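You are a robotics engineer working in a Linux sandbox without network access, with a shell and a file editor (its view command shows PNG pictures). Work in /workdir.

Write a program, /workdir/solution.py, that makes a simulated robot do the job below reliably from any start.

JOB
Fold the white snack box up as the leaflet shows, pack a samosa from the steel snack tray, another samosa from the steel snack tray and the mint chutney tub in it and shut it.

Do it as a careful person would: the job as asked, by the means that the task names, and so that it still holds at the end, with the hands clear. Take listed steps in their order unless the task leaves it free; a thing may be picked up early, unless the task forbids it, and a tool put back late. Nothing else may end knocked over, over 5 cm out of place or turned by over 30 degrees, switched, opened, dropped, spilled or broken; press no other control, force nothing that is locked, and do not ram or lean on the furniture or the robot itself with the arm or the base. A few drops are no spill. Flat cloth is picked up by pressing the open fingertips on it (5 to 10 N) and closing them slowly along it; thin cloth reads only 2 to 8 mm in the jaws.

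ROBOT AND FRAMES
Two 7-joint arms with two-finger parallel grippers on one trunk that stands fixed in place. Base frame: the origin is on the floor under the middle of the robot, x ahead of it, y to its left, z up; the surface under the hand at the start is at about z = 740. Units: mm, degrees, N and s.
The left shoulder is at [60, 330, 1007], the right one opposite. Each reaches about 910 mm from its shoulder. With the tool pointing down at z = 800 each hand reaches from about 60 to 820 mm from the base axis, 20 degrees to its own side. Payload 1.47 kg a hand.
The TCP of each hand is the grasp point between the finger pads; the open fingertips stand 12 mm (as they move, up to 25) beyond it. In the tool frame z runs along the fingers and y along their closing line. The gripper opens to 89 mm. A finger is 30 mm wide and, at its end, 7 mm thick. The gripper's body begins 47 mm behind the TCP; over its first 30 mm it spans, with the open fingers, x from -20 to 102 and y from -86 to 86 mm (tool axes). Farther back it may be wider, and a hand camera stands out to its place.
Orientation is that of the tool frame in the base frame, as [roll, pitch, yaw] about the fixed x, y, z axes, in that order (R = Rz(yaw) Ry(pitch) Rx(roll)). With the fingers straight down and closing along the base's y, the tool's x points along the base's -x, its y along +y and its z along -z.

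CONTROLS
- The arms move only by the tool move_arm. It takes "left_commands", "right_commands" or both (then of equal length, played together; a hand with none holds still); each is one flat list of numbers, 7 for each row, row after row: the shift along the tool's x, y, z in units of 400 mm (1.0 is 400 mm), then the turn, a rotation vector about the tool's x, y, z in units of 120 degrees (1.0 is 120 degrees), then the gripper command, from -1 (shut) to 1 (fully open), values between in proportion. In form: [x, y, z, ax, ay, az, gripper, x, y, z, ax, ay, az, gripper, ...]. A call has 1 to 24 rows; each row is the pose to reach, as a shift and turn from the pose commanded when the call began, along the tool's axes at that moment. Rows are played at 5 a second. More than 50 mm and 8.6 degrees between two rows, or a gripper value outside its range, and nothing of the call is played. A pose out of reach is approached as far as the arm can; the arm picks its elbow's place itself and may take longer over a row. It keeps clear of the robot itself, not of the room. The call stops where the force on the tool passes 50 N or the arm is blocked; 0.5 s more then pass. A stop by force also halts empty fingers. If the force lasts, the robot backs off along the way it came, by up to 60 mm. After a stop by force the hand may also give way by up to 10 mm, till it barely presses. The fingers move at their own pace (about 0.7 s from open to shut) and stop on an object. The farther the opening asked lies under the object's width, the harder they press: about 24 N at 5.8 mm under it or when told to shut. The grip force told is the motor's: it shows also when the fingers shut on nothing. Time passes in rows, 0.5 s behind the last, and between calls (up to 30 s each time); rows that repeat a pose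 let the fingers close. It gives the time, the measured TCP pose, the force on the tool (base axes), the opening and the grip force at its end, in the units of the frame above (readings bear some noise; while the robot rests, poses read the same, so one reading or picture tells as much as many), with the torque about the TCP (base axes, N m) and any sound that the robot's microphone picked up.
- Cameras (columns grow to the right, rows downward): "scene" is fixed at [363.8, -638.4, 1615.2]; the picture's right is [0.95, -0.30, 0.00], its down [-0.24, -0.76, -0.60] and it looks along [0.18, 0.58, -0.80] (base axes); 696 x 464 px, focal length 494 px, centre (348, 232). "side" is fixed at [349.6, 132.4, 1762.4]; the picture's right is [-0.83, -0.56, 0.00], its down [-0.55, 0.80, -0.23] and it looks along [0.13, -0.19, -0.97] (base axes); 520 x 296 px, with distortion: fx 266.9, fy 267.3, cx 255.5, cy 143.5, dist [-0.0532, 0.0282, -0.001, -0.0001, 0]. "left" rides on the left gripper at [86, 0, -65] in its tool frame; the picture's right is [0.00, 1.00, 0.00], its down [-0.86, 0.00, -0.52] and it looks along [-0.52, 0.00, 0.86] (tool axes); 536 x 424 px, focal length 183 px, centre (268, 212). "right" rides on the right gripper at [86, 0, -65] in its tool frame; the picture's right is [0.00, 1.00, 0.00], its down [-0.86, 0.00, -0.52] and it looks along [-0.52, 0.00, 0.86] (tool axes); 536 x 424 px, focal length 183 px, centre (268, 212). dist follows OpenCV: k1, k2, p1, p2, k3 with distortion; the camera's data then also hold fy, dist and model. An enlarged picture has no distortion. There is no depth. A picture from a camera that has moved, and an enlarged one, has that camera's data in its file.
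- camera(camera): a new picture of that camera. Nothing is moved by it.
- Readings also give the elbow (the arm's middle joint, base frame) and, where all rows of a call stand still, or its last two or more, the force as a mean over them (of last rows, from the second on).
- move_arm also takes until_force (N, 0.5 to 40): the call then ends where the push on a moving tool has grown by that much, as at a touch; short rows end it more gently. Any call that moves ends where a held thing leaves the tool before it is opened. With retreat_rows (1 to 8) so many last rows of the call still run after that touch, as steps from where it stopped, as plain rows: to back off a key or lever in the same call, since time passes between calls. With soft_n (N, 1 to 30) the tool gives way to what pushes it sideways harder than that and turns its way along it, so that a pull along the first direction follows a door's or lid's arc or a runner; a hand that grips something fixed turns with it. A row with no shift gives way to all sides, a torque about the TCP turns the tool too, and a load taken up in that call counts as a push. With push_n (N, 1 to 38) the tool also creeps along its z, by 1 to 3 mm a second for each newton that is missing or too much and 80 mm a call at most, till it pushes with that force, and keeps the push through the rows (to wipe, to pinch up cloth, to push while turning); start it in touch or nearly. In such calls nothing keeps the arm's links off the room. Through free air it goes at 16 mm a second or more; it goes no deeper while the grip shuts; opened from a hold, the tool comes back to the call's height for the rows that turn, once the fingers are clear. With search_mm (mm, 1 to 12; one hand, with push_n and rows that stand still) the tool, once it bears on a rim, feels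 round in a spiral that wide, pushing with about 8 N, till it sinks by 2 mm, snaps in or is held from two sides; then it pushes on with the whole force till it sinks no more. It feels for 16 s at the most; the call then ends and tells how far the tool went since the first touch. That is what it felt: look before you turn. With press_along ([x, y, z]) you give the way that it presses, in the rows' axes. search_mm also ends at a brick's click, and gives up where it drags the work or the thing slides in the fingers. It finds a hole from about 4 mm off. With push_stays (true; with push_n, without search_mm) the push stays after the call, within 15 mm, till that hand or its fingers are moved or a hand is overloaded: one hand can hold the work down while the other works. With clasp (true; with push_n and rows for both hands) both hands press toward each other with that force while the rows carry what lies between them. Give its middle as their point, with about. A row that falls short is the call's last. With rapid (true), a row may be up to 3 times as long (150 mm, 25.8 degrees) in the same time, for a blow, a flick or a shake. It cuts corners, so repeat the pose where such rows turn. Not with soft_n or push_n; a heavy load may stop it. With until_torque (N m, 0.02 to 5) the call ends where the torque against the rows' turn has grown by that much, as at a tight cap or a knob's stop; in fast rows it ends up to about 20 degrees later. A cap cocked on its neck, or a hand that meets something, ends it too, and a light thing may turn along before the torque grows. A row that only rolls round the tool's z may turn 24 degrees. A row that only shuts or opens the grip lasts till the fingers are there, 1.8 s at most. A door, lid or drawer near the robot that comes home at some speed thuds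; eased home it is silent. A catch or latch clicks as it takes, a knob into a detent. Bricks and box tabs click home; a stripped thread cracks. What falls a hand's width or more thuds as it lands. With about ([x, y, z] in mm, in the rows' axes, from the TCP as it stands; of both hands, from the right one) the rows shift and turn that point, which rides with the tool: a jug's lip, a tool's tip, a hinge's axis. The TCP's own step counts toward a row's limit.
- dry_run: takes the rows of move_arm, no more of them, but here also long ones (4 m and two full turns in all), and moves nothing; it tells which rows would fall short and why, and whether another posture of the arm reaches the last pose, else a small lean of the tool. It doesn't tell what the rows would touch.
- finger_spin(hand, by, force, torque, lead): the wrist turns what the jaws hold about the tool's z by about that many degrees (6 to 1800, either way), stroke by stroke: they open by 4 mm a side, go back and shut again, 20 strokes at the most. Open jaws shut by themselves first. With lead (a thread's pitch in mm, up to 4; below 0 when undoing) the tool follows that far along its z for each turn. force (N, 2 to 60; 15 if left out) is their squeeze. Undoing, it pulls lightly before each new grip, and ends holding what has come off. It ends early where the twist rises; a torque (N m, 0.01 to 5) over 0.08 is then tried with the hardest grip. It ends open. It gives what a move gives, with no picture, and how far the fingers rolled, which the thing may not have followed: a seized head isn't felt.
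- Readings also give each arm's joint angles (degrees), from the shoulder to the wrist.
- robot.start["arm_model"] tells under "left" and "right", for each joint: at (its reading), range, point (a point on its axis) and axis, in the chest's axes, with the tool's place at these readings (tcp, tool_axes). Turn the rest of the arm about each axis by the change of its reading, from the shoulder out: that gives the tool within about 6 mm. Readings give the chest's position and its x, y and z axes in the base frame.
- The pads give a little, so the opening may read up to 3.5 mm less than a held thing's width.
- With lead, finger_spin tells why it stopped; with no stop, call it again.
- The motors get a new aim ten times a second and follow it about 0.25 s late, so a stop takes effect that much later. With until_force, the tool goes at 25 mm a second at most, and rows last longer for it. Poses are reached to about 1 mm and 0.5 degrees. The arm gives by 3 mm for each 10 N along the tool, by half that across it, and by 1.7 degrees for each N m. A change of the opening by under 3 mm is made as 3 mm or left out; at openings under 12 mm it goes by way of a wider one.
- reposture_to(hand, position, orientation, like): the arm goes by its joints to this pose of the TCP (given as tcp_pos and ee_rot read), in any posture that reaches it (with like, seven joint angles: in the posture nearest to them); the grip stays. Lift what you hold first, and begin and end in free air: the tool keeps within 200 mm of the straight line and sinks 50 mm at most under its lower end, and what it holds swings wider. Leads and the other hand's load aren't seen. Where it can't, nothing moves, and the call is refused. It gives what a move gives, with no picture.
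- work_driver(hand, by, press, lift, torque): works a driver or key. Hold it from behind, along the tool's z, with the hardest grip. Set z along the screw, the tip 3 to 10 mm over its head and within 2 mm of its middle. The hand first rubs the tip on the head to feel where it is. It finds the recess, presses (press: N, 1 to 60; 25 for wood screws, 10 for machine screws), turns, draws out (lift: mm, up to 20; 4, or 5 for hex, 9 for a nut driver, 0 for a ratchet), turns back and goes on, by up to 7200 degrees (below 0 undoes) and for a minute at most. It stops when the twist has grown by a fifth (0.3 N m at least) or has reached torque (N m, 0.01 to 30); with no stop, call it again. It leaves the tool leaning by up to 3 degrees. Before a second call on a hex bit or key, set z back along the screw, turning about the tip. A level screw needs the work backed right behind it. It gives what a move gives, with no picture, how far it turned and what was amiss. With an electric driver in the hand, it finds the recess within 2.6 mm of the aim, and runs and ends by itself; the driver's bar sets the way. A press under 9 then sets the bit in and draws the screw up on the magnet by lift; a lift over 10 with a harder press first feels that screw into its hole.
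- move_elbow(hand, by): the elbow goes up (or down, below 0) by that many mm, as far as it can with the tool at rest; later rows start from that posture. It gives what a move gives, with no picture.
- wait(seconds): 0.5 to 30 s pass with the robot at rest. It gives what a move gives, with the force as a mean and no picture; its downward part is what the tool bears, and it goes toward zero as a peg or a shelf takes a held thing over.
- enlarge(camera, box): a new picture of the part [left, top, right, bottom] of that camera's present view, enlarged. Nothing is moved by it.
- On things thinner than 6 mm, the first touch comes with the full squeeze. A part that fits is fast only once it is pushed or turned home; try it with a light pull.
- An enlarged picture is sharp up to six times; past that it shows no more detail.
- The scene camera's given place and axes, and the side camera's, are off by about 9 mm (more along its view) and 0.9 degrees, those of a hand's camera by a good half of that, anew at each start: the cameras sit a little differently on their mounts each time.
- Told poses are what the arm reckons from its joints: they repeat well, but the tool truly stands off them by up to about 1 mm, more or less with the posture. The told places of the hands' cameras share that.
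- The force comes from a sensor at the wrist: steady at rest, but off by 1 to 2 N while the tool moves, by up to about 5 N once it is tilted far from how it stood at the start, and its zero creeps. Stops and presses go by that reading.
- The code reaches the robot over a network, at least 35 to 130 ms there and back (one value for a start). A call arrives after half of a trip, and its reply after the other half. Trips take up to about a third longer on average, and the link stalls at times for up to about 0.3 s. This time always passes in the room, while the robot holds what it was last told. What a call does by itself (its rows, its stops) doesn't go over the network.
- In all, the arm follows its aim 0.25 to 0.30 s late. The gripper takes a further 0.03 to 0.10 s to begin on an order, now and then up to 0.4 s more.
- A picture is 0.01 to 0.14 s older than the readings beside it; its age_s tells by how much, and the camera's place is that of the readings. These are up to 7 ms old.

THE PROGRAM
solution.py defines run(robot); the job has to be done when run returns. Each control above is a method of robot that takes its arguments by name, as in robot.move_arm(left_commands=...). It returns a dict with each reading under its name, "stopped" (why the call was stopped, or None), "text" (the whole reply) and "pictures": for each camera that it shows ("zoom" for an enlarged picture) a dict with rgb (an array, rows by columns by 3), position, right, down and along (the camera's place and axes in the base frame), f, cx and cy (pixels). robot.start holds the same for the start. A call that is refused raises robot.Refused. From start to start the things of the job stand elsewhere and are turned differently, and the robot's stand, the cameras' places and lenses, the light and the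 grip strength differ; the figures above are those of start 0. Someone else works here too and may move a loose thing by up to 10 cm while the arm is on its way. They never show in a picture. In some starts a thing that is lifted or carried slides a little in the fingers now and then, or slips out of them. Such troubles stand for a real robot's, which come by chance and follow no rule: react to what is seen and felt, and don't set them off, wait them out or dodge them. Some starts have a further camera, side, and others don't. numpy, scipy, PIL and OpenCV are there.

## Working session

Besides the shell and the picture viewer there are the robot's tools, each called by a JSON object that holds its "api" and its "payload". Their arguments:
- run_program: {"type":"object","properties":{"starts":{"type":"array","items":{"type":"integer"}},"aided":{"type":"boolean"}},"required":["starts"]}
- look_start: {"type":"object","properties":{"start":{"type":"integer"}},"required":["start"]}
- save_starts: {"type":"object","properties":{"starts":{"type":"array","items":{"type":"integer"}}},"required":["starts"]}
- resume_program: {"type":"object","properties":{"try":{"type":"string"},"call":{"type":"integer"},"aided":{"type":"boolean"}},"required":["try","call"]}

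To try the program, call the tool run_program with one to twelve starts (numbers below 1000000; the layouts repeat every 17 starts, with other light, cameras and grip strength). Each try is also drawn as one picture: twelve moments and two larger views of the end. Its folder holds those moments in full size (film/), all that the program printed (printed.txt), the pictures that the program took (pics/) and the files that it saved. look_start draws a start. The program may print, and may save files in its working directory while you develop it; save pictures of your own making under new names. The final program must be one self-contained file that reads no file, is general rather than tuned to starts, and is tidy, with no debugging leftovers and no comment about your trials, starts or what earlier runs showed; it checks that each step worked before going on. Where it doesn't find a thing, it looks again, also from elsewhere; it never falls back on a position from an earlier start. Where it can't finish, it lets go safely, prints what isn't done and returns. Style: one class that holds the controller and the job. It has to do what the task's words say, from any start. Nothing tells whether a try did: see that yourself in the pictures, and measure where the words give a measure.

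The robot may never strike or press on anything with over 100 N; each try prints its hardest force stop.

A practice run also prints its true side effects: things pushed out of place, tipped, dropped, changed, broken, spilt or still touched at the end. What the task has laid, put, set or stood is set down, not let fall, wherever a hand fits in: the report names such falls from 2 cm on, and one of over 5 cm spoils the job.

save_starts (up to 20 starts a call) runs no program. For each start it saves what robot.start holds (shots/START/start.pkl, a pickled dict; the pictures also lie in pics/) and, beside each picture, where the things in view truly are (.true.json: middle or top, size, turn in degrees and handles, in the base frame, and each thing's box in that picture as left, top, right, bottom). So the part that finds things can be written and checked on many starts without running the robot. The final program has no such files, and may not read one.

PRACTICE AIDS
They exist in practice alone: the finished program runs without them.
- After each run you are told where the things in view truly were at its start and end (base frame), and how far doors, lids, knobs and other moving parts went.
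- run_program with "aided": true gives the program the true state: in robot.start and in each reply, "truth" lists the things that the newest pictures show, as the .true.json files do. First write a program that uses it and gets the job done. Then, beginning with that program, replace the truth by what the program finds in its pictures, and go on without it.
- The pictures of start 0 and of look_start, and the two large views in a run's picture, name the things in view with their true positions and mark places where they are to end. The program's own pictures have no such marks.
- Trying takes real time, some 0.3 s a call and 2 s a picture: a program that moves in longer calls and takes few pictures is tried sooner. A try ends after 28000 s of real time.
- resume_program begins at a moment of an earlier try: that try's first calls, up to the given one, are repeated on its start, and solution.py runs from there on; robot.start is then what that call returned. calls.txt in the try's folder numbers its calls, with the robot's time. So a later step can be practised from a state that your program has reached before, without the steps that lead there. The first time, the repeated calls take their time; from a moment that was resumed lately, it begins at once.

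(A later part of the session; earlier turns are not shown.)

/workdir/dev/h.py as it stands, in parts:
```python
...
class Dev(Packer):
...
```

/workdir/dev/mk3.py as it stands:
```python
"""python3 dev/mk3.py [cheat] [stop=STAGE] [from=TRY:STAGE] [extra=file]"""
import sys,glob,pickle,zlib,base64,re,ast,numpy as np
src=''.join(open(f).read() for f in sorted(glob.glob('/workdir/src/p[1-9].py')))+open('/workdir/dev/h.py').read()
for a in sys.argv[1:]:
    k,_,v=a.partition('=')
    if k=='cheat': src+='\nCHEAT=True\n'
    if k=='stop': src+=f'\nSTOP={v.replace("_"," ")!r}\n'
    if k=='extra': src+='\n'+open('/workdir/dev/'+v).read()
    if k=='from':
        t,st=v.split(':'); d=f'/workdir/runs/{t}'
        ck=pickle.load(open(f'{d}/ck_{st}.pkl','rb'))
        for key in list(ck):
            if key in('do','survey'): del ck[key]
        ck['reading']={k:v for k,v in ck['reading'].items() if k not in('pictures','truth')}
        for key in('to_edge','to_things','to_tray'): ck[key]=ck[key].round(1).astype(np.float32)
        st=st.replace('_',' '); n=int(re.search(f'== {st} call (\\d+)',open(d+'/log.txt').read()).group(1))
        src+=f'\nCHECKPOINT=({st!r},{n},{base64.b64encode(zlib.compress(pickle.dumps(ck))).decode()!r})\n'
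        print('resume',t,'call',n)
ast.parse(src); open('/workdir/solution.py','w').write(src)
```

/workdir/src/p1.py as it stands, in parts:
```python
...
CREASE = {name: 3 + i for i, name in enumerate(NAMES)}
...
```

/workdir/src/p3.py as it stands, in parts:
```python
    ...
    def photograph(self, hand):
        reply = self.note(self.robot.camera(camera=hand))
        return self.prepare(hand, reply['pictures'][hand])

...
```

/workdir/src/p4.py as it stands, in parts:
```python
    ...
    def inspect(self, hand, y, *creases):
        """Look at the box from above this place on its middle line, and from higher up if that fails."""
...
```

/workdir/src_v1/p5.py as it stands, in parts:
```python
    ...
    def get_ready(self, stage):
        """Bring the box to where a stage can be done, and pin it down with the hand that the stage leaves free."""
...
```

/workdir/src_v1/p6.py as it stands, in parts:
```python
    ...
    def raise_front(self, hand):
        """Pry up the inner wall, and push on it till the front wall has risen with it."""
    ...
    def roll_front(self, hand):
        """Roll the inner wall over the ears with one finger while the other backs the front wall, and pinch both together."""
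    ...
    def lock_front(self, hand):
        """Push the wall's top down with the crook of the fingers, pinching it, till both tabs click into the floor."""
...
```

{"api": "run_program", "payload": {"starts": [102,104,106,109,112,114,115,117,118]}}

```text
start 102: the program ran to its end; ended at 823 s after 376 calls; force stops 0; side effects: none; picture: runs/075_start102/film.png
truly, at the start (base frame, mm): white snack box middle [499.0, -129.0, 741.0], turned -158.0 degrees; samosa middle [565.0, 157.0, 756.0], turned 92.0 degrees; white snack box inside top [499.0, -130.0, 742.0], turned -158.0 degrees; samosa middle [617.0, 91.0, 756.0], turned 42.0 degrees; mint chutney tub middle [520.0, 233.0, 757.0], turned 34.0 degrees; white snack box right side middle [384.0, -175.0, 741.0], turned to 0.0 degrees (shut 90.0, open 0.0); white snack box right back ear middle [424.0, -274.0, 741.0], turned to -0.0 degrees (shut 90.0, open 0.0); white snack box back wall middle [539.0, -229.0, 741.0], turned to -0.0 degrees (shut 90.0, open 0.0); white snack box right front ear middle [345.0, -76.0, 741.0], turned to 0.0 degrees (shut 90.0, open 0.0); white snack box front wall middle [459.0, -29.0, 741.0], turned to 0.0 degrees (shut 90.0, open 0.0); white snack box wall top middle [448.0, -1.0, 741.0], turned to 0.0 degrees (shut 90.0, open 0.0); white snack box right lid wing middle [473.0, -372.0, 741.0], turned to 0.0 degrees (shut 90.0, open 0.0); white snack box inner wall middle [437.0, 27.0, 741.0], turned to 0.0 degrees (shut 90.0, open 0.0); white snack box lid middle [577.0, -326.0, 741.0], turned to -0.0 degrees (shut 90.0, open 0.0); white snack box left side middle [614.0, -83.0, 741.0], turned to -0.2 degrees (shut 90.0, open 0.0); white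 snack box left back ear middle [653.0, -182.0, 741.0], turned to 0.0 degrees (shut 90.0, open 0.0)
truly, at the end (base frame, mm): white snack box middle [461.0, -147.0, 741.0], turned -164.0 degrees; samosa middle [421.0, -172.0, 752.0], turned 15.0 degrees; white snack box inside top [462.0, -148.0, 742.0], turned -164.0 degrees; samosa middle [508.0, -148.0, 752.0], turned 16.0 degrees; mint chutney tub middle [456.0, -124.0, 754.0], turned 65.0 degrees; white snack box wall top middle [440.0, -72.0, 797.0], turned to 90.8 degrees (shut 90.0, open 0.0); white snack box lid flap middle [442.0, -78.0, 772.0], turned to 87.6 degrees (shut 90.0, open 0.0); white snack box front wall middle [440.0, -70.0, 769.0], turned to 89.5 degrees (shut 90.0, open 0.0); white snack box inner wall middle [441.0, -75.0, 769.0], turned to 88.5 degrees (shut 90.0, open 0.0); white snack box left front ear middle [505.0, -54.0, 769.0], turned to 89.6 degrees (shut 90.0, open 0.0); white snack box right front ear middle [376.0, -90.0, 769.0], turned to 89.6 degrees (shut 90.0, open 0.0); white snack box lid middle [463.0, -152.0, 797.0], turned to 92.3 degrees (shut 90.0, open 0.0); white snack box left lid wing middle [548.0, -124.0, 775.0], turned to 96.3 degrees (shut 90.0, open 0.0); white snack box right lid wing middle [375.0, -172.0, 775.0], turned to 97.3 degrees (shut 90.0, open 0.0); white snack box left side middle [554.0, -121.0, 769.0], turned to 89.9 degrees (shut 90.0, open 0.0); white snack box right side middle [369.0, -172.0, 769.0], turned to 90.3 degrees (shut 90.0, open 0.0)
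truly, parts that move: white snack box right side turns from 90 (shut) to 0 (open) degrees: 0 at the start, 0 to 154.3 on the way, 90.3 at the end; white snack box right back ear turns from 90 (shut) to 0 (open) degrees: -0 at the start, -46 to 153.6 on the way, 89.5 at the end; white snack box back wall turns from 90 (shut) to 0 (open) degrees: -0 at the start, -0.2 to 90.4 on the way, 87.9 at the end; white snack box right front ear turns from 90 (shut) to 0 (open) degrees: 0 at the start, -46.1 to 153.7 on the way, 89.6 at the end; white snack box front wall turns from 90 (shut) to 0 (open) degrees: 0 at the start, -0.1 to 90.5 on the way, 89.5 at the end; white snack box wall top turns from 90 (shut) to 0 (open) degrees: 0 at the start, 0 to 92.4 on the way, 90.8 at the end; white snack box right lid wing turns from 90 (shut) to 0 (open) degrees: 0 at the start, 0 to 164 on the way, 97.3 at the end; white snack box inner wall turns from 90 (shut) to 0 (open) degrees: 0 at the start, 0 to 140.9 on the way, 88.5 at the end
The box is folded, packed and shut.

start 104: the program ran to its end; ended at 798 s after 379 calls; force stops 0; side effects: none; picture: runs/075_start104/film.png
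truly, at the start (base frame, mm): white snack box middle [384.0, -26.0, 741.0], turned -178.0 degrees; samosa middle [483.0, 213.0, 756.0], turned 91.0 degrees; white snack box inside top [384.0, -27.0, 742.0], turned -178.0 degrees; samosa middle [400.0, 219.0, 756.0], turned 141.0 degrees; mint chutney tub middle [313.0, 236.0, 757.0], turned 83.0 degrees; white snack box left side middle [508.0, -22.0, 741.0], turned to 0.0 degrees (shut 90.0, open 0.0); steel snack tray middle [402.0, 225.0, 747.0], turned 83.0 degrees; white snack box left front ear middle [504.0, 85.0, 741.0], turned to -0.0 degrees (shut 90.0, open 0.0); white snack box left back ear middle [511.0, -128.0, 741.0], turned to 0.0 degrees (shut 90.0, open 0.0); white snack box front wall middle [380.0, 82.0, 741.0], turned to 0.0 degrees (shut 90.0, open 0.0); white snack box wall top middle [379.0, 112.0, 741.0], turned to -0.1 degrees (shut 90.0, open 0.0); white snack box back wall middle [387.0, -134.0, 741.0], turned to 0.1 degrees (shut 90.0, open 0.0); white snack box inner wall middle [378.0, 142.0, 741.0], turned to -0.1 degrees (shut 90.0, open 0.0); roti cloth middle [506.0, 581.0, 753.0], its own corners [[430.0, 586.0, 741.0], [506.0, 628.0, 741.0], [632.0, 632.0, 741.0], [519.0, 530.0, 741.0]], 30% lying open; snack box leaflet middle [773.0, -120.0, 873.0], turned -91.0 degrees; white snack box right side middle [260.0, -30.0, 741.0], turned to -0.0 degrees (shut 90.0, open 0.0)
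truly, at the end (base frame, mm): white snack box middle [445.0, -109.0, 741.0], turned -178.0 degrees; samosa middle [411.0, -134.0, 752.0], turned -118.0 degrees; white snack box inside top [445.0, -110.0, 742.0], turned -178.0 degrees; samosa middle [489.0, -120.0, 752.0], turned 4.0 degrees; mint chutney tub middle [446.0, -84.0, 754.0], turned 100.0 degrees; white snack box wall top middle [442.0, -31.0, 797.0], turned to 90.8 degrees (shut 90.0, open 0.0); white snack box lid flap middle [443.0, -38.0, 772.0], turned to 87.5 degrees (shut 90.0, open 0.0); white snack box front wall middle [442.0, -29.0, 769.0], turned to 89.5 degrees (shut 90.0, open 0.0); white snack box inner wall middle [443.0, -34.0, 769.0], turned to 88.4 degrees (shut 90.0, open 0.0); white snack box left front ear middle [509.0, -29.0, 768.0], turned to 89.6 degrees (shut 90.0, open 0.0); white snack box right front ear middle [376.0, -34.0, 769.0], turned to 89.6 degrees (shut 90.0, open 0.0); white snack box lid middle [445.0, -114.0, 797.0], turned to 92.4 degrees (shut 90.0, open 0.0); white snack box left lid wing middle [536.0, -107.0, 775.0], turned to 95.6 degrees (shut 90.0, open 0.0); white snack box right lid wing middle [355.0, -114.0, 775.0], turned to 94.8 degrees (shut 90.0, open 0.0); white snack box left side middle [541.0, -105.0, 769.0], turned to 90.9 degrees (shut 90.0, open 0.0); white snack box right side middle [349.0, -112.0, 769.0], turned to 90.2 degrees (shut 90.0, open 0.0)
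truly, parts that move: white snack box left side turns from 90 (shut) to 0 (open) degrees: 0 at the start, 0 to 153.7 on the way, 90.9 at the end; white snack box left front ear turns from 90 (shut) to 0 (open) degrees: -0 at the start, -42.7 to 156.6 on the way, 89.6 at the end; white snack box left back ear turns from 90 (shut) to 0 (open) degrees: 0 at the start, -42.7 to 153.1 on the way, 89.6 at the end; white snack box front wall turns from 90 (shut) to 0 (open) degrees: 0 at the start, -0.1 to 90.5 on the way, 89.5 at the end; white snack box wall top turns from 90 (shut) to 0 (open) degrees: -0.1 at the start, -0.1 to 92.3 on the way, 90.8 at the end; white snack box back wall turns from 90 (shut) to 0 (open) degrees: 0.1 at the start, -0.2 to 90.4 on the way, 87.9 at the end; white snack box inner wall turns from 90 (shut) to 0 (open) degrees: -0.1 at the start, -0.1 to 138.9 on the way, 88.4 at the end; white snack box right side turns from 90 (shut) to 0 (open) degrees: -0 at the start, -0 to 154 on the way, 90.2 at the end
The box is folded, packed and shut.

start 106: the program ran to its end; ended at 1489 s after 634 calls; force stops 0; side effects: none; picture: runs/075_start106/film.png
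truly, at the start (base frame, mm): white snack box middle [408.0, -214.0, 741.0], turned -175.0 degrees; samosa middle [552.0, 200.0, 754.0], turned 127.0 degrees; white snack box inside top [408.0, -216.0, 742.0], turned -175.0 degrees; samosa middle [632.0, 175.0, 754.0], turned 77.0 degrees; mint chutney tub middle [472.0, 237.0, 756.0], turned 69.0 degrees; white snack box left back ear middle [541.0, -309.0, 741.0], turned to 0.0 degrees (shut 90.0, open 0.0); snack box leaflet middle [717.0, -186.0, 873.0], turned -102.0 degrees; white snack box left side middle [532.0, -203.0, 741.0], turned to 0.0 degrees (shut 90.0, open 0.0); steel snack tray middle [556.0, 205.0, 746.0], turned 69.0 degrees; white snack box left lid wing middle [542.0, -418.0, 741.0], turned to 0.0 degrees (shut 90.0, open 0.0); white snack box back wall middle [418.0, -322.0, 741.0], turned to -0.0 degrees (shut 90.0, open 0.0); white snack box lid middle [428.0, -425.0, 741.0], turned to 0.0 degrees (shut 90.0, open 0.0); white snack box left front ear middle [521.0, -97.0, 741.0], turned to -0.0 degrees (shut 90.0, open 0.0); white snack box front wall middle [398.0, -107.0, 741.0], turned to -0.0 degrees (shut 90.0, open 0.0); white snack box lid flap middle [438.0, -525.0, 741.0], turned to -0.0 degrees (shut 90.0, open 0.0); white snack box right back ear middle [295.0, -332.0, 741.0], turned to 0.0 degrees (shut 90.0, open 0.0)
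truly, at the end (base frame, mm): white snack box middle [406.0, -183.0, 741.0], turned -174.0 degrees; samosa middle [552.0, 200.0, 754.0], turned 127.0 degrees; white snack box inside top [406.0, -184.0, 742.0], turned -174.0 degrees; samosa middle [632.0, 175.0, 754.0], turned 77.0 degrees; mint chutney tub middle [472.0, 237.0, 756.0], turned 69.0 degrees; white snack box wall top middle [393.0, -70.0, 787.0], turned to 50.3 degrees (shut 90.0, open 0.0); white snack box inner wall middle [396.0, -97.0, 797.0], turned to 63.2 degrees (shut 90.0, open 0.0); white snack box left back ear middle [480.0, -254.0, 769.0], turned to 87.8 degrees (shut 90.0, open 0.0); white snack box right back ear middle [348.0, -268.0, 768.0], turned to 87.7 degrees (shut 90.0, open 0.0); white snack box left side middle [501.0, -173.0, 769.0], turned to 90.1 degrees (shut 90.0, open 0.0); white snack box front wall middle [395.0, -86.0, 763.0], turned to 51.9 degrees (shut 90.0, open 0.0); white snack box back wall middle [417.0, -290.0, 741.0], turned to 0.1 degrees (shut 90.0, open 0.0); white snack box right side middle [310.0, -193.0, 769.0], turned to 90.5 degrees (shut 90.0, open 0.0); white snack box left front ear middle [463.0, -98.0, 769.0], turned to 88.8 degrees (shut 90.0, open 0.0); white snack box right front ear middle [331.0, -113.0, 768.0], turned to 88.7 degrees (shut 90.0, open 0.0); white snack box lid middle [428.0, -393.0, 741.0], turned to -0.2 degrees (shut 90.0, open 0.0)
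truly, parts that move: white snack box left back ear turns from 90 (shut) to 0 (open) degrees: 0 at the start, -48.4 to 154 on the way, 87.8 at the end; white snack box left side turns from 90 (shut) to 0 (open) degrees: 0 at the start, 0 to 155.1 on the way, 90.1 at the end; white snack box left lid wing turns from 90 (shut) to 0 (open) degrees: 0 at the start, 0 to 0.1 on the way, 0.1 at the end; white snack box back wall turns from 90 (shut) to 0 (open) degrees: -0 at the start, -0 to 0.4 on the way, 0.1 at the end; white snack box lid turns from 90 (shut) to 0 (open) degrees: 0 at the start, -0.4 to 0 on the way, -0.2 at the end; white snack box left front ear turns from 90 (shut) to 0 (open) degrees: -0 at the start, -48.5 to 153.8 on the way, 88.8 at the end; white snack box front wall turns from 90 (shut) to 0 (open) degrees: -0 at the start, -0.1 to 90.5 on the way, 51.9 at the end; white snack box lid flap turns from 90 (shut) to 0 (open) degrees: -0 at the start, -0 to 0.1 on the way, 0.1 at the end
front wall: the front wall would not lock; trying again
front wall: the front wall would not lock; trying again
Stopped: the front wall would not lock. Not done: front wall, flap, far wing, near wing, back wall, packing, lid.

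start 109: the program ran to its end; ended at 788 s after 371 calls; force stops 0; side effects: none; picture: runs/075_start109/film.png
truly, at the start (base frame, mm): white snack box middle [461.0, -237.0, 741.0], turned 173.0 degrees; samosa middle [590.0, 116.0, 754.0], turned -46.0 degrees; white snack box inside top [461.0, -238.0, 742.0], turned 173.0 degrees; samosa middle [507.0, 131.0, 754.0], turned -96.0 degrees; mint chutney tub middle [674.0, 90.0, 756.0], turned -104.0 degrees; white snack box front wall middle [475.0, -130.0, 741.0], turned to -0.0 degrees (shut 90.0, open 0.0); white snack box right side middle [338.0, -221.0, 741.0], turned to -0.0 degrees (shut 90.0, open 0.0); white snack box right front ear middle [352.0, -115.0, 741.0], turned to -0.0 degrees (shut 90.0, open 0.0); white snack box wall top middle [479.0, -100.0, 741.0], turned to -0.0 degrees (shut 90.0, open 0.0); white snack box inner wall middle [483.0, -70.0, 741.0], turned to -0.0 degrees (shut 90.0, open 0.0); white snack box back wall middle [447.0, -343.0, 741.0], turned to -0.0 degrees (shut 90.0, open 0.0); white snack box right back ear middle [324.0, -326.0, 741.0], turned to 0.0 degrees (shut 90.0, open 0.0); white snack box left side middle [584.0, -253.0, 741.0], turned to 0.0 degrees (shut 90.0, open 0.0); white snack box left front ear middle [598.0, -147.0, 741.0], turned to -0.0 degrees (shut 90.0, open 0.0); snack box leaflet middle [728.0, -227.0, 873.0], turned -103.0 degrees; white snack box left back ear middle [570.0, -358.0, 741.0], turned to 0.0 degrees (shut 90.0, open 0.0)
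truly, at the end (base frame, mm): white snack box middle [400.0, -181.0, 741.0], turned -179.0 degrees; samosa middle [353.0, -197.0, 752.0], turned 2.0 degrees; white snack box inside top [400.0, -183.0, 742.0], turned -179.0 degrees; samosa middle [444.0, -195.0, 752.0], turned 1.0 degrees; mint chutney tub middle [398.0, -158.0, 754.0], turned -87.0 degrees; white snack box wall top middle [399.0, -104.0, 797.0], turned to 89.1 degrees (shut 90.0, open 0.0); white snack box lid flap middle [399.0, -110.0, 774.0], turned to 88.2 degrees (shut 90.0, open 0.0); white snack box front wall middle [398.0, -102.0, 769.0], turned to 89.5 degrees (shut 90.0, open 0.0); white snack box inner wall middle [399.0, -107.0, 769.0], turned to 90.2 degrees (shut 90.0, open 0.0); white snack box left front ear middle [465.0, -103.0, 769.0], turned to 89.6 degrees (shut 90.0, open 0.0); white snack box right front ear middle [332.0, -105.0, 768.0], turned to 89.6 degrees (shut 90.0, open 0.0); white snack box lid middle [400.0, -187.0, 798.0], turned to 91.6 degrees (shut 90.0, open 0.0); white snack box right lid wing middle [310.0, -185.0, 776.0], turned to 95.3 degrees (shut 90.0, open 0.0); white snack box left side middle [496.0, -179.0, 769.0], turned to 89.8 degrees (shut 90.0, open 0.0); white snack box right side middle [305.0, -184.0, 769.0], turned to 91.0 degrees (shut 90.0, open 0.0); white snack box back wall middle [402.0, -262.0, 769.0], turned to 87.9 degrees (shut 90.0, open 0.0)
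truly, parts that move: white snack box front wall turns from 90 (shut) to 0 (open) degrees: -0 at the start, -0.1 to 90.5 on the way, 89.5 at the end; white snack box right side turns from 90 (shut) to 0 (open) degrees: -0 at the start, -0 to 156.1 on the way, 91 at the end; white snack box right front ear turns from 90 (shut) to 0 (open) degrees: -0 at the start, -53.5 to 153.4 on the way, 89.6 at the end; white snack box wall top turns from 90 (shut) to 0 (open) degrees: -0 at the start, -0 to 90.4 on the way, 89.1 at the end; white snack box inner wall turns from 90 (shut) to 0 (open) degrees: -0 at the start, -0 to 137.7 on the way, 90.2 at the end; white snack box back wall turns from 90 (shut) to 0 (open) degrees: -0 at the start, -0.2 to 90.4 on the way, 87.9 at the end; white snack box right back ear turns from 90 (shut) to 0 (open) degrees: 0 at the start, -53.4 to 153.6 on the way, 89.6 at the end; white snack box left side turns from 90 (shut) to 0 (open) degrees: 0 at the start, 0 to 155.7 on the way, 89.8 at the end
The box is folded, packed and shut.

start 112: the program ran to its end; ended at 82 s after 41 calls; force stops 0; side effects: snack box is still touched; picture: runs/075_start112/film.png
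truly, at the start (base frame, mm): white snack box middle [452.0, -56.0, 741.0], turned 152.0 degrees; samosa middle [493.0, 303.0, 754.0], turned -126.0 degrees; white snack box inside top [451.0, -57.0, 742.0], turned 152.0 degrees; samosa middle [556.0, 248.0, 754.0], turned -76.0 degrees; mint chutney tub middle [616.0, 183.0, 756.0], turned -134.0 degrees; white snack box front wall middle [503.0, 39.0, 741.0], turned to -0.0 degrees (shut 90.0, open 0.0); white snack box back wall middle [400.0, -151.0, 741.0], turned to -0.0 degrees (shut 90.0, open 0.0); white snack box left side middle [561.0, -115.0, 741.0], turned to -0.0 degrees (shut 90.0, open 0.0); white snack box right side middle [343.0, 3.0, 741.0], turned to -0.0 degrees (shut 90.0, open 0.0); white snack box wall top middle [518.0, 66.0, 741.0], turned to 0.0 degrees (shut 90.0, open 0.0); white snack box left front ear middle [611.0, -21.0, 741.0], turned to -0.0 degrees (shut 90.0, open 0.0); white snack box left back ear middle [510.0, -209.0, 741.0], turned to 0.0 degrees (shut 90.0, open 0.0); white snack box inner wall middle [532.0, 92.0, 741.0], turned to 0.0 degrees (shut 90.0, open 0.0); white snack box right front ear middle [394.0, 97.0, 741.0], turned to -0.0 degrees (shut 90.0, open 0.0); white snack box right back ear middle [292.0, -91.0, 741.0], turned to 0.0 degrees (shut 90.0, open 0.0); steel snack tray middle [551.0, 245.0, 746.0], turned -134.0 degrees
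truly, at the end (base frame, mm): white snack box middle [479.0, -90.0, 741.0], turned 164.0 degrees; samosa middle [493.0, 303.0, 754.0], turned -126.0 degrees; white snack box inside top [479.0, -91.0, 742.0], turned 164.0 degrees; mint chutney tub middle [616.0, 183.0, 756.0], turned -134.0 degrees; white snack box front wall middle [509.0, 13.0, 741.0], turned to 0.1 degrees (shut 90.0, open 0.0); white snack box wall top middle [517.0, 43.0, 741.0], turned to 0.5 degrees (shut 90.0, open 0.0); white snack box inner wall middle [525.0, 71.0, 741.0], turned to -0.0 degrees (shut 90.0, open 0.0); white snack box left front ear middle [627.0, -22.0, 741.0], turned to 0.0 degrees (shut 90.0, open 0.0); white snack box right front ear middle [389.0, 46.0, 741.0], turned to 0.0 degrees (shut 90.0, open 0.0); white snack box left side middle [599.0, -124.0, 741.0], turned to 0.0 degrees (shut 90.0, open 0.0); white snack box right side middle [360.0, -56.0, 741.0], turned to 0.0 degrees (shut 90.0, open 0.0); white snack box right back ear middle [331.0, -159.0, 741.0], turned to 0.0 degrees (shut 90.0, open 0.0); white snack box back wall middle [450.0, -194.0, 741.0], turned to 0.0 degrees (shut 90.0, open 0.0); white snack box left back ear middle [569.0, -227.0, 741.0], turned to 0.0 degrees (shut 90.0, open 0.0); white snack box right lid wing middle [310.0, -266.0, 741.0], turned to 0.2 degrees (shut 90.0, open 0.0); white snack box lid middle [422.0, -294.0, 741.0], turned to -0.0 degrees (shut 90.0, open 0.0)
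truly, parts that move: white snack box front wall turns from 90 (shut) to 0 (open) degrees: -0 at the start, -0.1 to 0.1 on the way, 0.1 at the end; white snack box back wall turns from 90 (shut) to 0 (open) degrees: -0 at the start, -0 to -0 on the way, 0 at the end; white snack box left side turns from 90 (shut) to 0 (open) degrees: -0 at the start, -0 to -0 on the way, 0 at the end; white snack box right side turns from 90 (shut) to 0 (open) degrees: -0 at the start, -0 to -0 on the way, 0 at the end; white snack box wall top turns from 90 (shut) to 0 (open) degrees: 0 at the start, 0 to 0.5 on the way, 0.5 at the end; white snack box left front ear turns from 90 (shut) to 0 (open) degrees: -0 at the start, -0 to -0 on the way, 0 at the end; white snack box left back ear turns from 90 (shut) to 0 (open) degrees: 0 at the start, 0 to 0 on the way, 0 at the end; white snack box inner wall turns from 90 (shut) to 0 (open) degrees: 0 at the start, 0 to 0 on the way, -0 at the end
sides: the right arm fell short of its pose; trying again
Stopped: the right arm fell short of its pose. Not done: sides, back ears, front ears, front wall, flap, far wing, near wing, back wall, packing, lid.
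The hands could not be taken clear: the right arm fell short of its pose.

start 114: the program ran to its end; ended at 804 s after 391 calls; force stops 0; side effects: none; picture: runs/075_start114/film.png
truly, at the start (base frame, mm): white snack box middle [492.0, -145.0, 741.0], turned 151.0 degrees; samosa middle [585.0, 330.0, 754.0], turned -171.0 degrees; white snack box inside top [492.0, -146.0, 742.0], turned 151.0 degrees; samosa middle [592.0, 247.0, 754.0], turned -121.0 degrees; mint chutney tub middle [588.0, 158.0, 756.0], turned -179.0 degrees; white snack box right side middle [384.0, -85.0, 741.0], turned to 0.0 degrees (shut 90.0, open 0.0); white snack box back wall middle [440.0, -239.0, 741.0], turned to -0.0 degrees (shut 90.0, open 0.0); white snack box right back ear middle [333.0, -179.0, 741.0], turned to 0.0 degrees (shut 90.0, open 0.0); white snack box front wall middle [545.0, -51.0, 741.0], turned to -0.0 degrees (shut 90.0, open 0.0); white snack box right front ear middle [436.0, 8.0, 741.0], turned to -0.0 degrees (shut 90.0, open 0.0); white snack box wall top middle [559.0, -24.0, 741.0], turned to -0.0 degrees (shut 90.0, open 0.0); white snack box left side middle [601.0, -205.0, 741.0], turned to -0.0 degrees (shut 90.0, open 0.0); white snack box inner wall middle [574.0, 2.0, 741.0], turned to -0.0 degrees (shut 90.0, open 0.0); white snack box left back ear middle [549.0, -298.0, 741.0], turned to 0.0 degrees (shut 90.0, open 0.0); white snack box left front ear middle [652.0, -112.0, 741.0], turned to -0.0 degrees (shut 90.0, open 0.0); white snack box lid middle [390.0, -330.0, 741.0], turned to -0.0 degrees (shut 90.0, open 0.0)
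truly, at the end (base frame, mm): white snack box middle [476.0, -137.0, 741.0], turned 177.0 degrees; samosa middle [421.0, -160.0, 752.0], turned 117.0 degrees; white snack box inside top [476.0, -138.0, 742.0], turned 177.0 degrees; samosa middle [525.0, -165.0, 752.0], turned -123.0 degrees; mint chutney tub middle [475.0, -113.0, 754.0], turned -122.0 degrees; white snack box wall top middle [480.0, -60.0, 797.0], turned to 89.3 degrees (shut 90.0, open 0.0); white snack box lid flap middle [479.0, -66.0, 774.0], turned to 88.1 degrees (shut 90.0, open 0.0); white snack box front wall middle [480.0, -57.0, 769.0], turned to 89.5 degrees (shut 90.0, open 0.0); white snack box inner wall middle [480.0, -63.0, 769.0], turned to 89.9 degrees (shut 90.0, open 0.0); white snack box right front ear middle [413.0, -57.0, 769.0], turned to 89.6 degrees (shut 90.0, open 0.0); white snack box left front ear middle [546.0, -63.0, 769.0], turned to 89.6 degrees (shut 90.0, open 0.0); white snack box lid middle [476.0, -143.0, 797.0], turned to 91.8 degrees (shut 90.0, open 0.0); white snack box right lid wing middle [386.0, -135.0, 776.0], turned to 94.8 degrees (shut 90.0, open 0.0); white snack box right side middle [380.0, -133.0, 769.0], turned to 89.8 degrees (shut 90.0, open 0.0); white snack box left side middle [572.0, -141.0, 769.0], turned to 90.5 degrees (shut 90.0, open 0.0); white snack box back wall middle [473.0, -218.0, 769.0], turned to 87.9 degrees (shut 90.0, open 0.0)
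truly, parts that move: white snack box right side turns from 90 (shut) to 0 (open) degrees: 0 at the start, 0 to 153.5 on the way, 89.8 at the end; white snack box back wall turns from 90 (shut) to 0 (open) degrees: -0 at the start, -0.2 to 90.4 on the way, 87.9 at the end; white snack box right back ear turns from 90 (shut) to 0 (open) degrees: 0 at the start, -42.7 to 154.4 on the way, 89.5 at the end; white snack box front wall turns from 90 (shut) to 0 (open) degrees: -0 at the start, -0.1 to 90.5 on the way, 89.5 at the end; white snack box right front ear turns from 90 (shut) to 0 (open) degrees: -0 at the start, -42.8 to 153.9 on the way, 89.6 at the end; white snack box wall top turns from 90 (shut) to 0 (open) degrees: -0 at the start, -0 to 90 on the way, 89.3 at the end; white snack box left side turns from 90 (shut) to 0 (open) degrees: -0 at the start, -0 to 153.5 on the way, 90.5 at the end; white snack box inner wall turns from 90 (shut) to 0 (open) degrees: -0 at the start, -0 to 137.7 on the way, 89.9 at the end
The box is folded, packed and shut.

start 115: the program ran to its end; ended at 807 s after 385 calls; force stops 0; side effects: none; picture: runs/075_start115/film.png
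truly, at the start (base frame, mm): white snack box middle [415.0, -154.0, 741.0], turned 164.0 degrees; samosa middle [432.0, 256.0, 754.0], turned -129.0 degrees; white snack box inside top [415.0, -155.0, 742.0], turned 164.0 degrees; samosa middle [492.0, 198.0, 754.0], turned -79.0 degrees; mint chutney tub middle [548.0, 129.0, 756.0], turned -137.0 degrees; steel snack tray middle [487.0, 195.0, 746.0], turned -137.0 degrees; white snack box inner wall middle [462.0, 7.0, 741.0], turned to -0.0 degrees (shut 90.0, open 0.0); white snack box wall top middle [454.0, -21.0, 741.0], turned to -0.0 degrees (shut 90.0, open 0.0); white snack box right front ear middle [326.0, -17.0, 741.0], turned to -0.0 degrees (shut 90.0, open 0.0); white snack box front wall middle [445.0, -50.0, 741.0], turned to -0.0 degrees (shut 90.0, open 0.0); white snack box back wall middle [384.0, -257.0, 741.0], turned to -0.0 degrees (shut 90.0, open 0.0); white snack box left side middle [534.0, -189.0, 741.0], turned to 0.0 degrees (shut 90.0, open 0.0); white snack box left back ear middle [503.0, -291.0, 741.0], turned to 0.0 degrees (shut 90.0, open 0.0); white snack box right side middle [296.0, -119.0, 741.0], turned to -0.0 degrees (shut 90.0, open 0.0); white snack box right back ear middle [266.0, -221.0, 741.0], turned to 0.0 degrees (shut 90.0, open 0.0); white snack box left front ear middle [564.0, -87.0, 741.0], turned to -0.0 degrees (shut 90.0, open 0.0)
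truly, at the end (base frame, mm): white snack box middle [435.0, -160.0, 741.0], turned 178.0 degrees; samosa middle [394.0, -182.0, 752.0], turned -123.0 degrees; white snack box inside top [435.0, -161.0, 742.0], turned 178.0 degrees; samosa middle [487.0, -188.0, 752.0], turned -123.0 degrees; mint chutney tub middle [435.0, -136.0, 754.0], turned -125.0 degrees; white snack box wall top middle [438.0, -82.0, 797.0], turned to 88.4 degrees (shut 90.0, open 0.0); white snack box lid flap middle [438.0, -89.0, 774.0], turned to 88.2 degrees (shut 90.0, open 0.0); white snack box front wall middle [438.0, -80.0, 769.0], turned to 89.5 degrees (shut 90.0, open 0.0); white snack box inner wall middle [438.0, -85.0, 770.0], turned to 90.8 degrees (shut 90.0, open 0.0); white snack box left front ear middle [505.0, -85.0, 769.0], turned to 89.6 degrees (shut 90.0, open 0.0); white snack box right front ear middle [372.0, -80.0, 769.0], turned to 89.6 degrees (shut 90.0, open 0.0); white snack box lid middle [435.0, -165.0, 798.0], turned to 91.6 degrees (shut 90.0, open 0.0); white snack box left lid wing middle [525.0, -165.0, 776.0], turned to 96.2 degrees (shut 90.0, open 0.0); white snack box right lid wing middle [345.0, -158.0, 776.0], turned to 95.0 degrees (shut 90.0, open 0.0); white snack box right side middle [339.0, -156.0, 769.0], turned to 89.7 degrees (shut 90.0, open 0.0); white snack box left side middle [531.0, -164.0, 769.0], turned to 89.4 degrees (shut 90.0, open 0.0)
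truly, parts that move: white snack box inner wall turns from 90 (shut) to 0 (open) degrees: -0 at the start, -0 to 135.5 on the way, 90.8 at the end; white snack box wall top turns from 90 (shut) to 0 (open) degrees: -0 at the start, -0 to 89.6 on the way, 88.4 at the end; white snack box right front ear turns from 90 (shut) to 0 (open) degrees: -0 at the start, -42.7 to 154.7 on the way, 89.6 at the end; white snack box front wall turns from 90 (shut) to 0 (open) degrees: -0 at the start, -0.1 to 90.5 on the way, 89.5 at the end; white snack box back wall turns from 90 (shut) to 0 (open) degrees: -0 at the start, -0.2 to 90.4 on the way, 87.8 at the end; white snack box left side turns from 90 (shut) to 0 (open) degrees: 0 at the start, 0 to 155.4 on the way, 89.4 at the end; white snack box left back ear turns from 90 (shut) to 0 (open) degrees: 0 at the start, -50 to 153.9 on the way, 89.5 at the end; white snack box right side turns from 90 (shut) to 0 (open) degrees: -0 at the start, -0 to 153.5 on the way, 89.7 at the end
The box is folded, packed and shut.

start 117: the program ran to its end; ended at 768 s after 365 calls; force stops 0; side effects: none; picture: runs/075_start117/film.png
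truly, at the start (base frame, mm): white snack box middle [555.0, -158.0, 741.0], turned 159.0 degrees; samosa middle [765.0, 139.0, 754.0], turned 52.0 degrees; white snack box inside top [554.0, -159.0, 742.0], turned 159.0 degrees; samosa middle [703.0, 196.0, 754.0], turned 102.0 degrees; mint chutney tub middle [647.0, 264.0, 756.0], turned 44.0 degrees; white snack box right side middle [439.0, -114.0, 741.0], turned to 0.0 degrees (shut 90.0, open 0.0); white snack box right back ear middle [401.0, -214.0, 741.0], turned to 0.0 degrees (shut 90.0, open 0.0); white snack box back wall middle [517.0, -259.0, 741.0], turned to -0.0 degrees (shut 90.0, open 0.0); white snack box right front ear middle [477.0, -15.0, 741.0], turned to -0.0 degrees (shut 90.0, open 0.0); white snack box right lid wing middle [371.0, -319.0, 741.0], turned to 0.0 degrees (shut 90.0, open 0.0); white snack box front wall middle [593.0, -57.0, 741.0], turned to -0.0 degrees (shut 90.0, open 0.0); white snack box lid middle [480.0, -356.0, 741.0], turned to 0.0 degrees (shut 90.0, open 0.0); white snack box wall top middle [604.0, -29.0, 741.0], turned to -0.0 degrees (shut 90.0, open 0.0); white snack box left side middle [671.0, -202.0, 741.0], turned to 0.0 degrees (shut 90.0, open 0.0); white snack box inner wall middle [614.0, -1.0, 741.0], turned to -0.0 degrees (shut 90.0, open 0.0); white snack box left back ear middle [633.0, -301.0, 741.0], turned to 0.0 degrees (shut 90.0, open 0.0)
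truly, at the end (base frame, mm): white snack box middle [516.0, -60.0, 741.0], turned -178.0 degrees; samosa middle [473.0, -85.0, 752.0], turned -118.0 degrees; white snack box inside top [516.0, -61.0, 742.0], turned -178.0 degrees; samosa middle [563.0, -71.0, 752.0], turned 0.0 degrees; mint chutney tub middle [515.0, -34.0, 754.0], turned 60.0 degrees; white snack box wall top middle [513.0, 18.0, 797.0], turned to 89.3 degrees (shut 90.0, open 0.0); white snack box lid flap middle [513.0, 12.0, 773.0], turned to 87.7 degrees (shut 90.0, open 0.0); white snack box front wall middle [513.0, 20.0, 769.0], turned to 89.5 degrees (shut 90.0, open 0.0); white snack box inner wall middle [513.0, 15.0, 769.0], turned to 90.0 degrees (shut 90.0, open 0.0); white snack box left front ear middle [580.0, 20.0, 769.0], turned to 89.6 degrees (shut 90.0, open 0.0); white snack box right front ear middle [446.0, 16.0, 769.0], turned to 89.6 degrees (shut 90.0, open 0.0); white snack box lid middle [516.0, -65.0, 797.0], turned to 92.2 degrees (shut 90.0, open 0.0); white snack box left lid wing middle [606.0, -59.0, 775.0], turned to 95.5 degrees (shut 90.0, open 0.0); white snack box right lid wing middle [425.0, -64.0, 775.0], turned to 95.3 degrees (shut 90.0, open 0.0); white snack box left side middle [612.0, -57.0, 769.0], turned to 89.4 degrees (shut 90.0, open 0.0); white snack box right side middle [419.0, -63.0, 769.0], turned to 89.4 degrees (shut 90.0, open 0.0)
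truly, parts that move: white snack box right side turns from 90 (shut) to 0 (open) degrees: 0 at the start, 0 to 152.6 on the way, 89.4 at the end; white snack box right back ear turns from 90 (shut) to 0 (open) degrees: 0 at the start, -38.8 to 155.5 on the way, 89.5 at the end; white snack box back wall turns from 90 (shut) to 0 (open) degrees: -0 at the start, -0.2 to 90.4 on the way, 87.9 at the end; white snack box right front ear turns from 90 (shut) to 0 (open) degrees: -0 at the start, -38.8 to 155.8 on the way, 89.6 at the end; white snack box right lid wing turns from 90 (shut) to 0 (open) degrees: 0 at the start, 0 to 162.8 on the way, 95.3 at the end; white snack box front wall turns from 90 (shut) to 0 (open) degrees: -0 at the start, -0.1 to 90.5 on the way, 89.5 at the end; white snack box lid turns from 90 (shut) to 0 (open) degrees: 0 at the start, -1.1 to 92.2 on the way, 92.2 at the end; white snack box wall top turns from 90 (shut) to 0 (open) degrees: -0 at the start, -0 to 90.9 on the way, 89.3 at the end
The box is folded, packed and shut.

start 118: the program ran to its end; ended at 742 s after 360 calls; force stops 0; side effects: none; picture: runs/075_start118/film.png
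truly, at the start (base frame, mm): white snack box middle [473.0, -171.0, 741.0], turned 171.0 degrees; samosa middle [618.0, 134.0, 754.0], turned 166.0 degrees; white snack box inside top [473.0, -172.0, 742.0], turned 171.0 degrees; samosa middle [696.0, 164.0, 754.0], turned 116.0 degrees; mint chutney tub middle [532.0, 111.0, 756.0], turned 108.0 degrees; white snack box right side middle [350.0, -153.0, 741.0], turned to -0.0 degrees (shut 90.0, open 0.0); white snack box back wall middle [457.0, -278.0, 741.0], turned to -0.0 degrees (shut 90.0, open 0.0); white snack box right back ear middle [335.0, -258.0, 741.0], turned to 0.0 degrees (shut 90.0, open 0.0); steel snack tray middle [618.0, 140.0, 746.0], turned 108.0 degrees; white snack box front wall middle [489.0, -65.0, 741.0], turned to -0.0 degrees (shut 90.0, open 0.0); white snack box inner wall middle [498.0, -5.0, 741.0], turned to 0.0 degrees (shut 90.0, open 0.0); white snack box right front ear middle [366.0, -47.0, 741.0], turned to -0.0 degrees (shut 90.0, open 0.0); white snack box lid middle [441.0, -381.0, 741.0], turned to 0.0 degrees (shut 90.0, open 0.0); white snack box left side middle [596.0, -190.0, 741.0], turned to 0.0 degrees (shut 90.0, open 0.0); white snack box wall top middle [494.0, -35.0, 741.0], turned to 0.0 degrees (shut 90.0, open 0.0); white snack box right lid wing middle [328.0, -367.0, 741.0], turned to 0.0 degrees (shut 90.0, open 0.0)
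truly, at the end (base frame, mm): white snack box middle [430.0, -177.0, 741.0], turned 180.0 degrees; samosa middle [389.0, -200.0, 752.0], turned -121.0 degrees; white snack box inside top [430.0, -178.0, 742.0], turned 180.0 degrees; samosa middle [468.0, -203.0, 752.0], turned 119.0 degrees; mint chutney tub middle [429.0, -153.0, 754.0], turned 122.0 degrees; white snack box wall top middle [430.0, -100.0, 797.0], turned to 87.5 degrees (shut 90.0, open 0.0); white snack box lid flap middle [430.0, -106.0, 773.0], turned to 87.8 degrees (shut 90.0, open 0.0); white snack box front wall middle [430.0, -97.0, 769.0], turned to 89.5 degrees (shut 90.0, open 0.0); white snack box inner wall middle [430.0, -103.0, 770.0], turned to 91.8 degrees (shut 90.0, open 0.0); white snack box left front ear middle [497.0, -100.0, 769.0], turned to 89.6 degrees (shut 90.0, open 0.0); white snack box right front ear middle [364.0, -99.0, 769.0], turned to 89.6 degrees (shut 90.0, open 0.0); white snack box lid middle [430.0, -183.0, 797.0], turned to 92.1 degrees (shut 90.0, open 0.0); white snack box left lid wing middle [520.0, -180.0, 775.0], turned to 95.0 degrees (shut 90.0, open 0.0); white snack box right lid wing middle [340.0, -178.0, 775.0], turned to 97.3 degrees (shut 90.0, open 0.0); white snack box left side middle [526.0, -178.0, 769.0], turned to 89.4 degrees (shut 90.0, open 0.0); white snack box right side middle [334.0, -176.0, 769.0], turned to 90.0 degrees (shut 90.0, open 0.0)
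truly, parts that move: white snack box right side turns from 90 (shut) to 0 (open) degrees: -0 at the start, -0 to 153.7 on the way, 90 at the end; white snack box back wall turns from 90 (shut) to 0 (open) degrees: -0 at the start, -0.2 to 90.4 on the way, 87.9 at the end; white snack box right back ear turns from 90 (shut) to 0 (open) degrees: 0 at the start, -43.6 to 155.8 on the way, 89.5 at the end; white snack box front wall turns from 90 (shut) to 0 (open) degrees: -0 at the start, -0.1 to 90.5 on the way, 89.5 at the end; white snack box inner wall turns from 90 (shut) to 0 (open) degrees: 0 at the start, 0 to 138 on the way, 91.8 at the end; white snack box right front ear turns from 90 (shut) to 0 (open) degrees: -0 at the start, -43.7 to 153.2 on the way, 89.6 at the end; white snack box lid turns from 90 (shut) to 0 (open) degrees: 0 at the start, -1.1 to 92.2 on the way, 92.1 at the end; white snack box left side turns from 90 (shut) to 0 (open) degrees: 0 at the start, 0 to 153 on the way, 89.4 at the end
The box is folded, packed and shut.
```

```bash
cd /workdir; cp solution.py dev/final_v1.py; ls runs/075_start112; tail -16 runs/075_start112/calls.txt | cut -c1-330; echo; grep -n "push_n\|heard" runs/075_start106/calls.txt | cut -c1-200 | sed -n 12,40p
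```

```text
calls.txt
film
film.png
pics
printed.txt
solution.py
26 54.7 s move_arm
27 55.5 s move_arm
28 56.9 s move_arm
29 60.5 s move_arm
30 64.1 s move_arm
31 64.1 s camera
32 67.6 s move_arm
33 70.6 s move_arm
34 72.8 s move_arm
35 75.2 s move_arm
36 75.2 s camera
37 79.0 s move_arm
38 80.0 s move_arm
39 80.8 s move_arm
40 81.6 s move_arm
41 82.3 s move_arm
```

View /workdir/runs/075_start112/film.png

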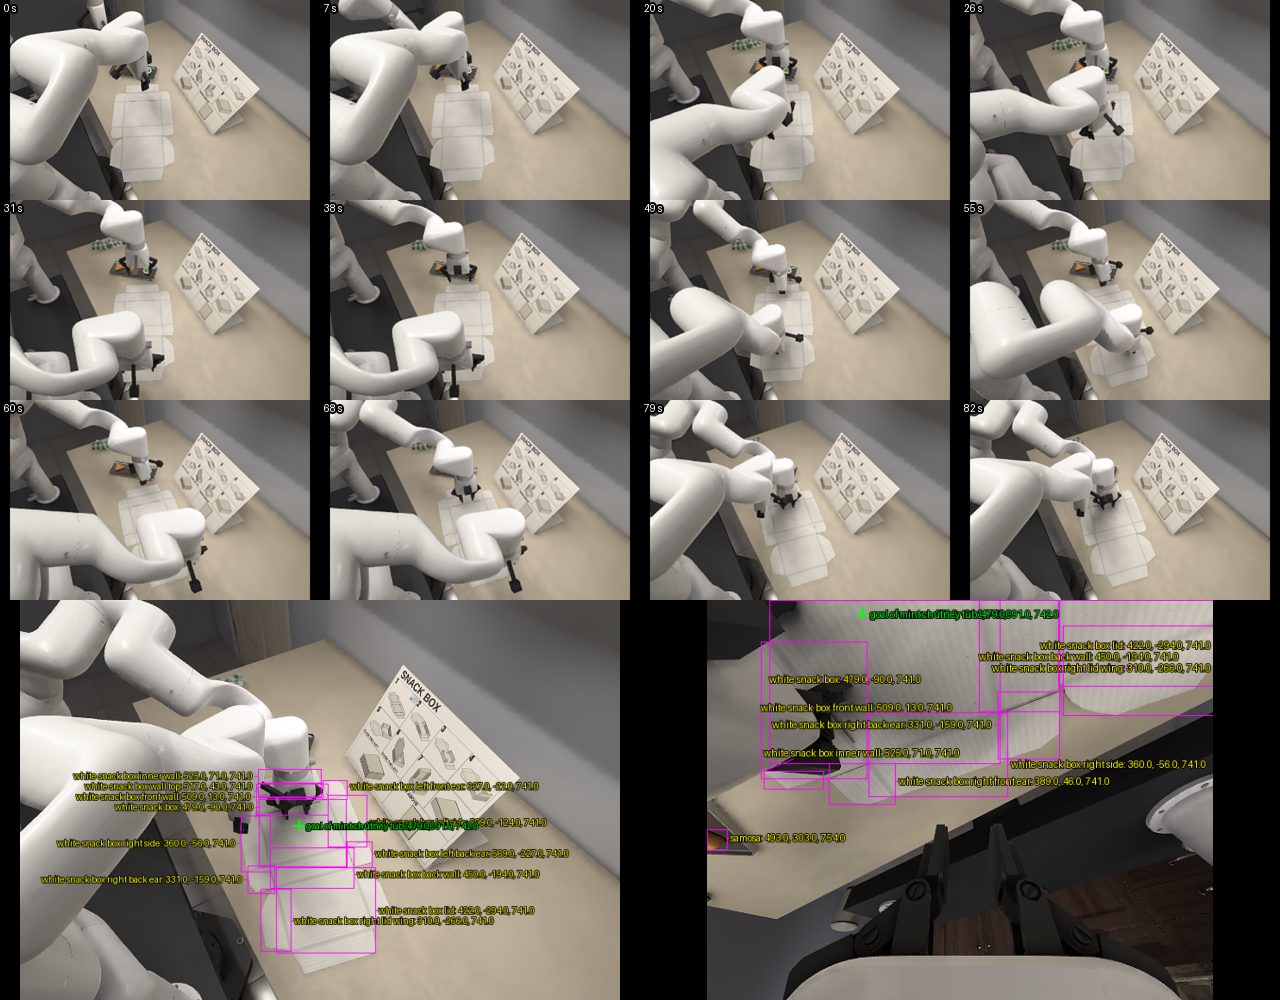

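```bash
cd /workdir; cat > dev/q1.py <<'E'
_do = Dev.do
def do(s, stage):
    if stage == 'front wall':
        s.get_ready(stage)
        try:
            hand=s.hands['front']; s.inspect(hand,-100); s.raise_front(hand); s.inspect(hand, -130, 'front wall', 'inner wall')
            s.clicks=0; s.state[[CREASE[n] for n in ('front wall', 'wall top', 'inner wall')]] = 51, 25, 78
            s.roll_front(hand); s.lock_front(hand); s.photograph(hand)
        finally:
            raise SystemExit
    _do(s, stage)
Dev.do = do
E
python3 dev/mk3.py extra=q1.py
```

```text
(no output)
```

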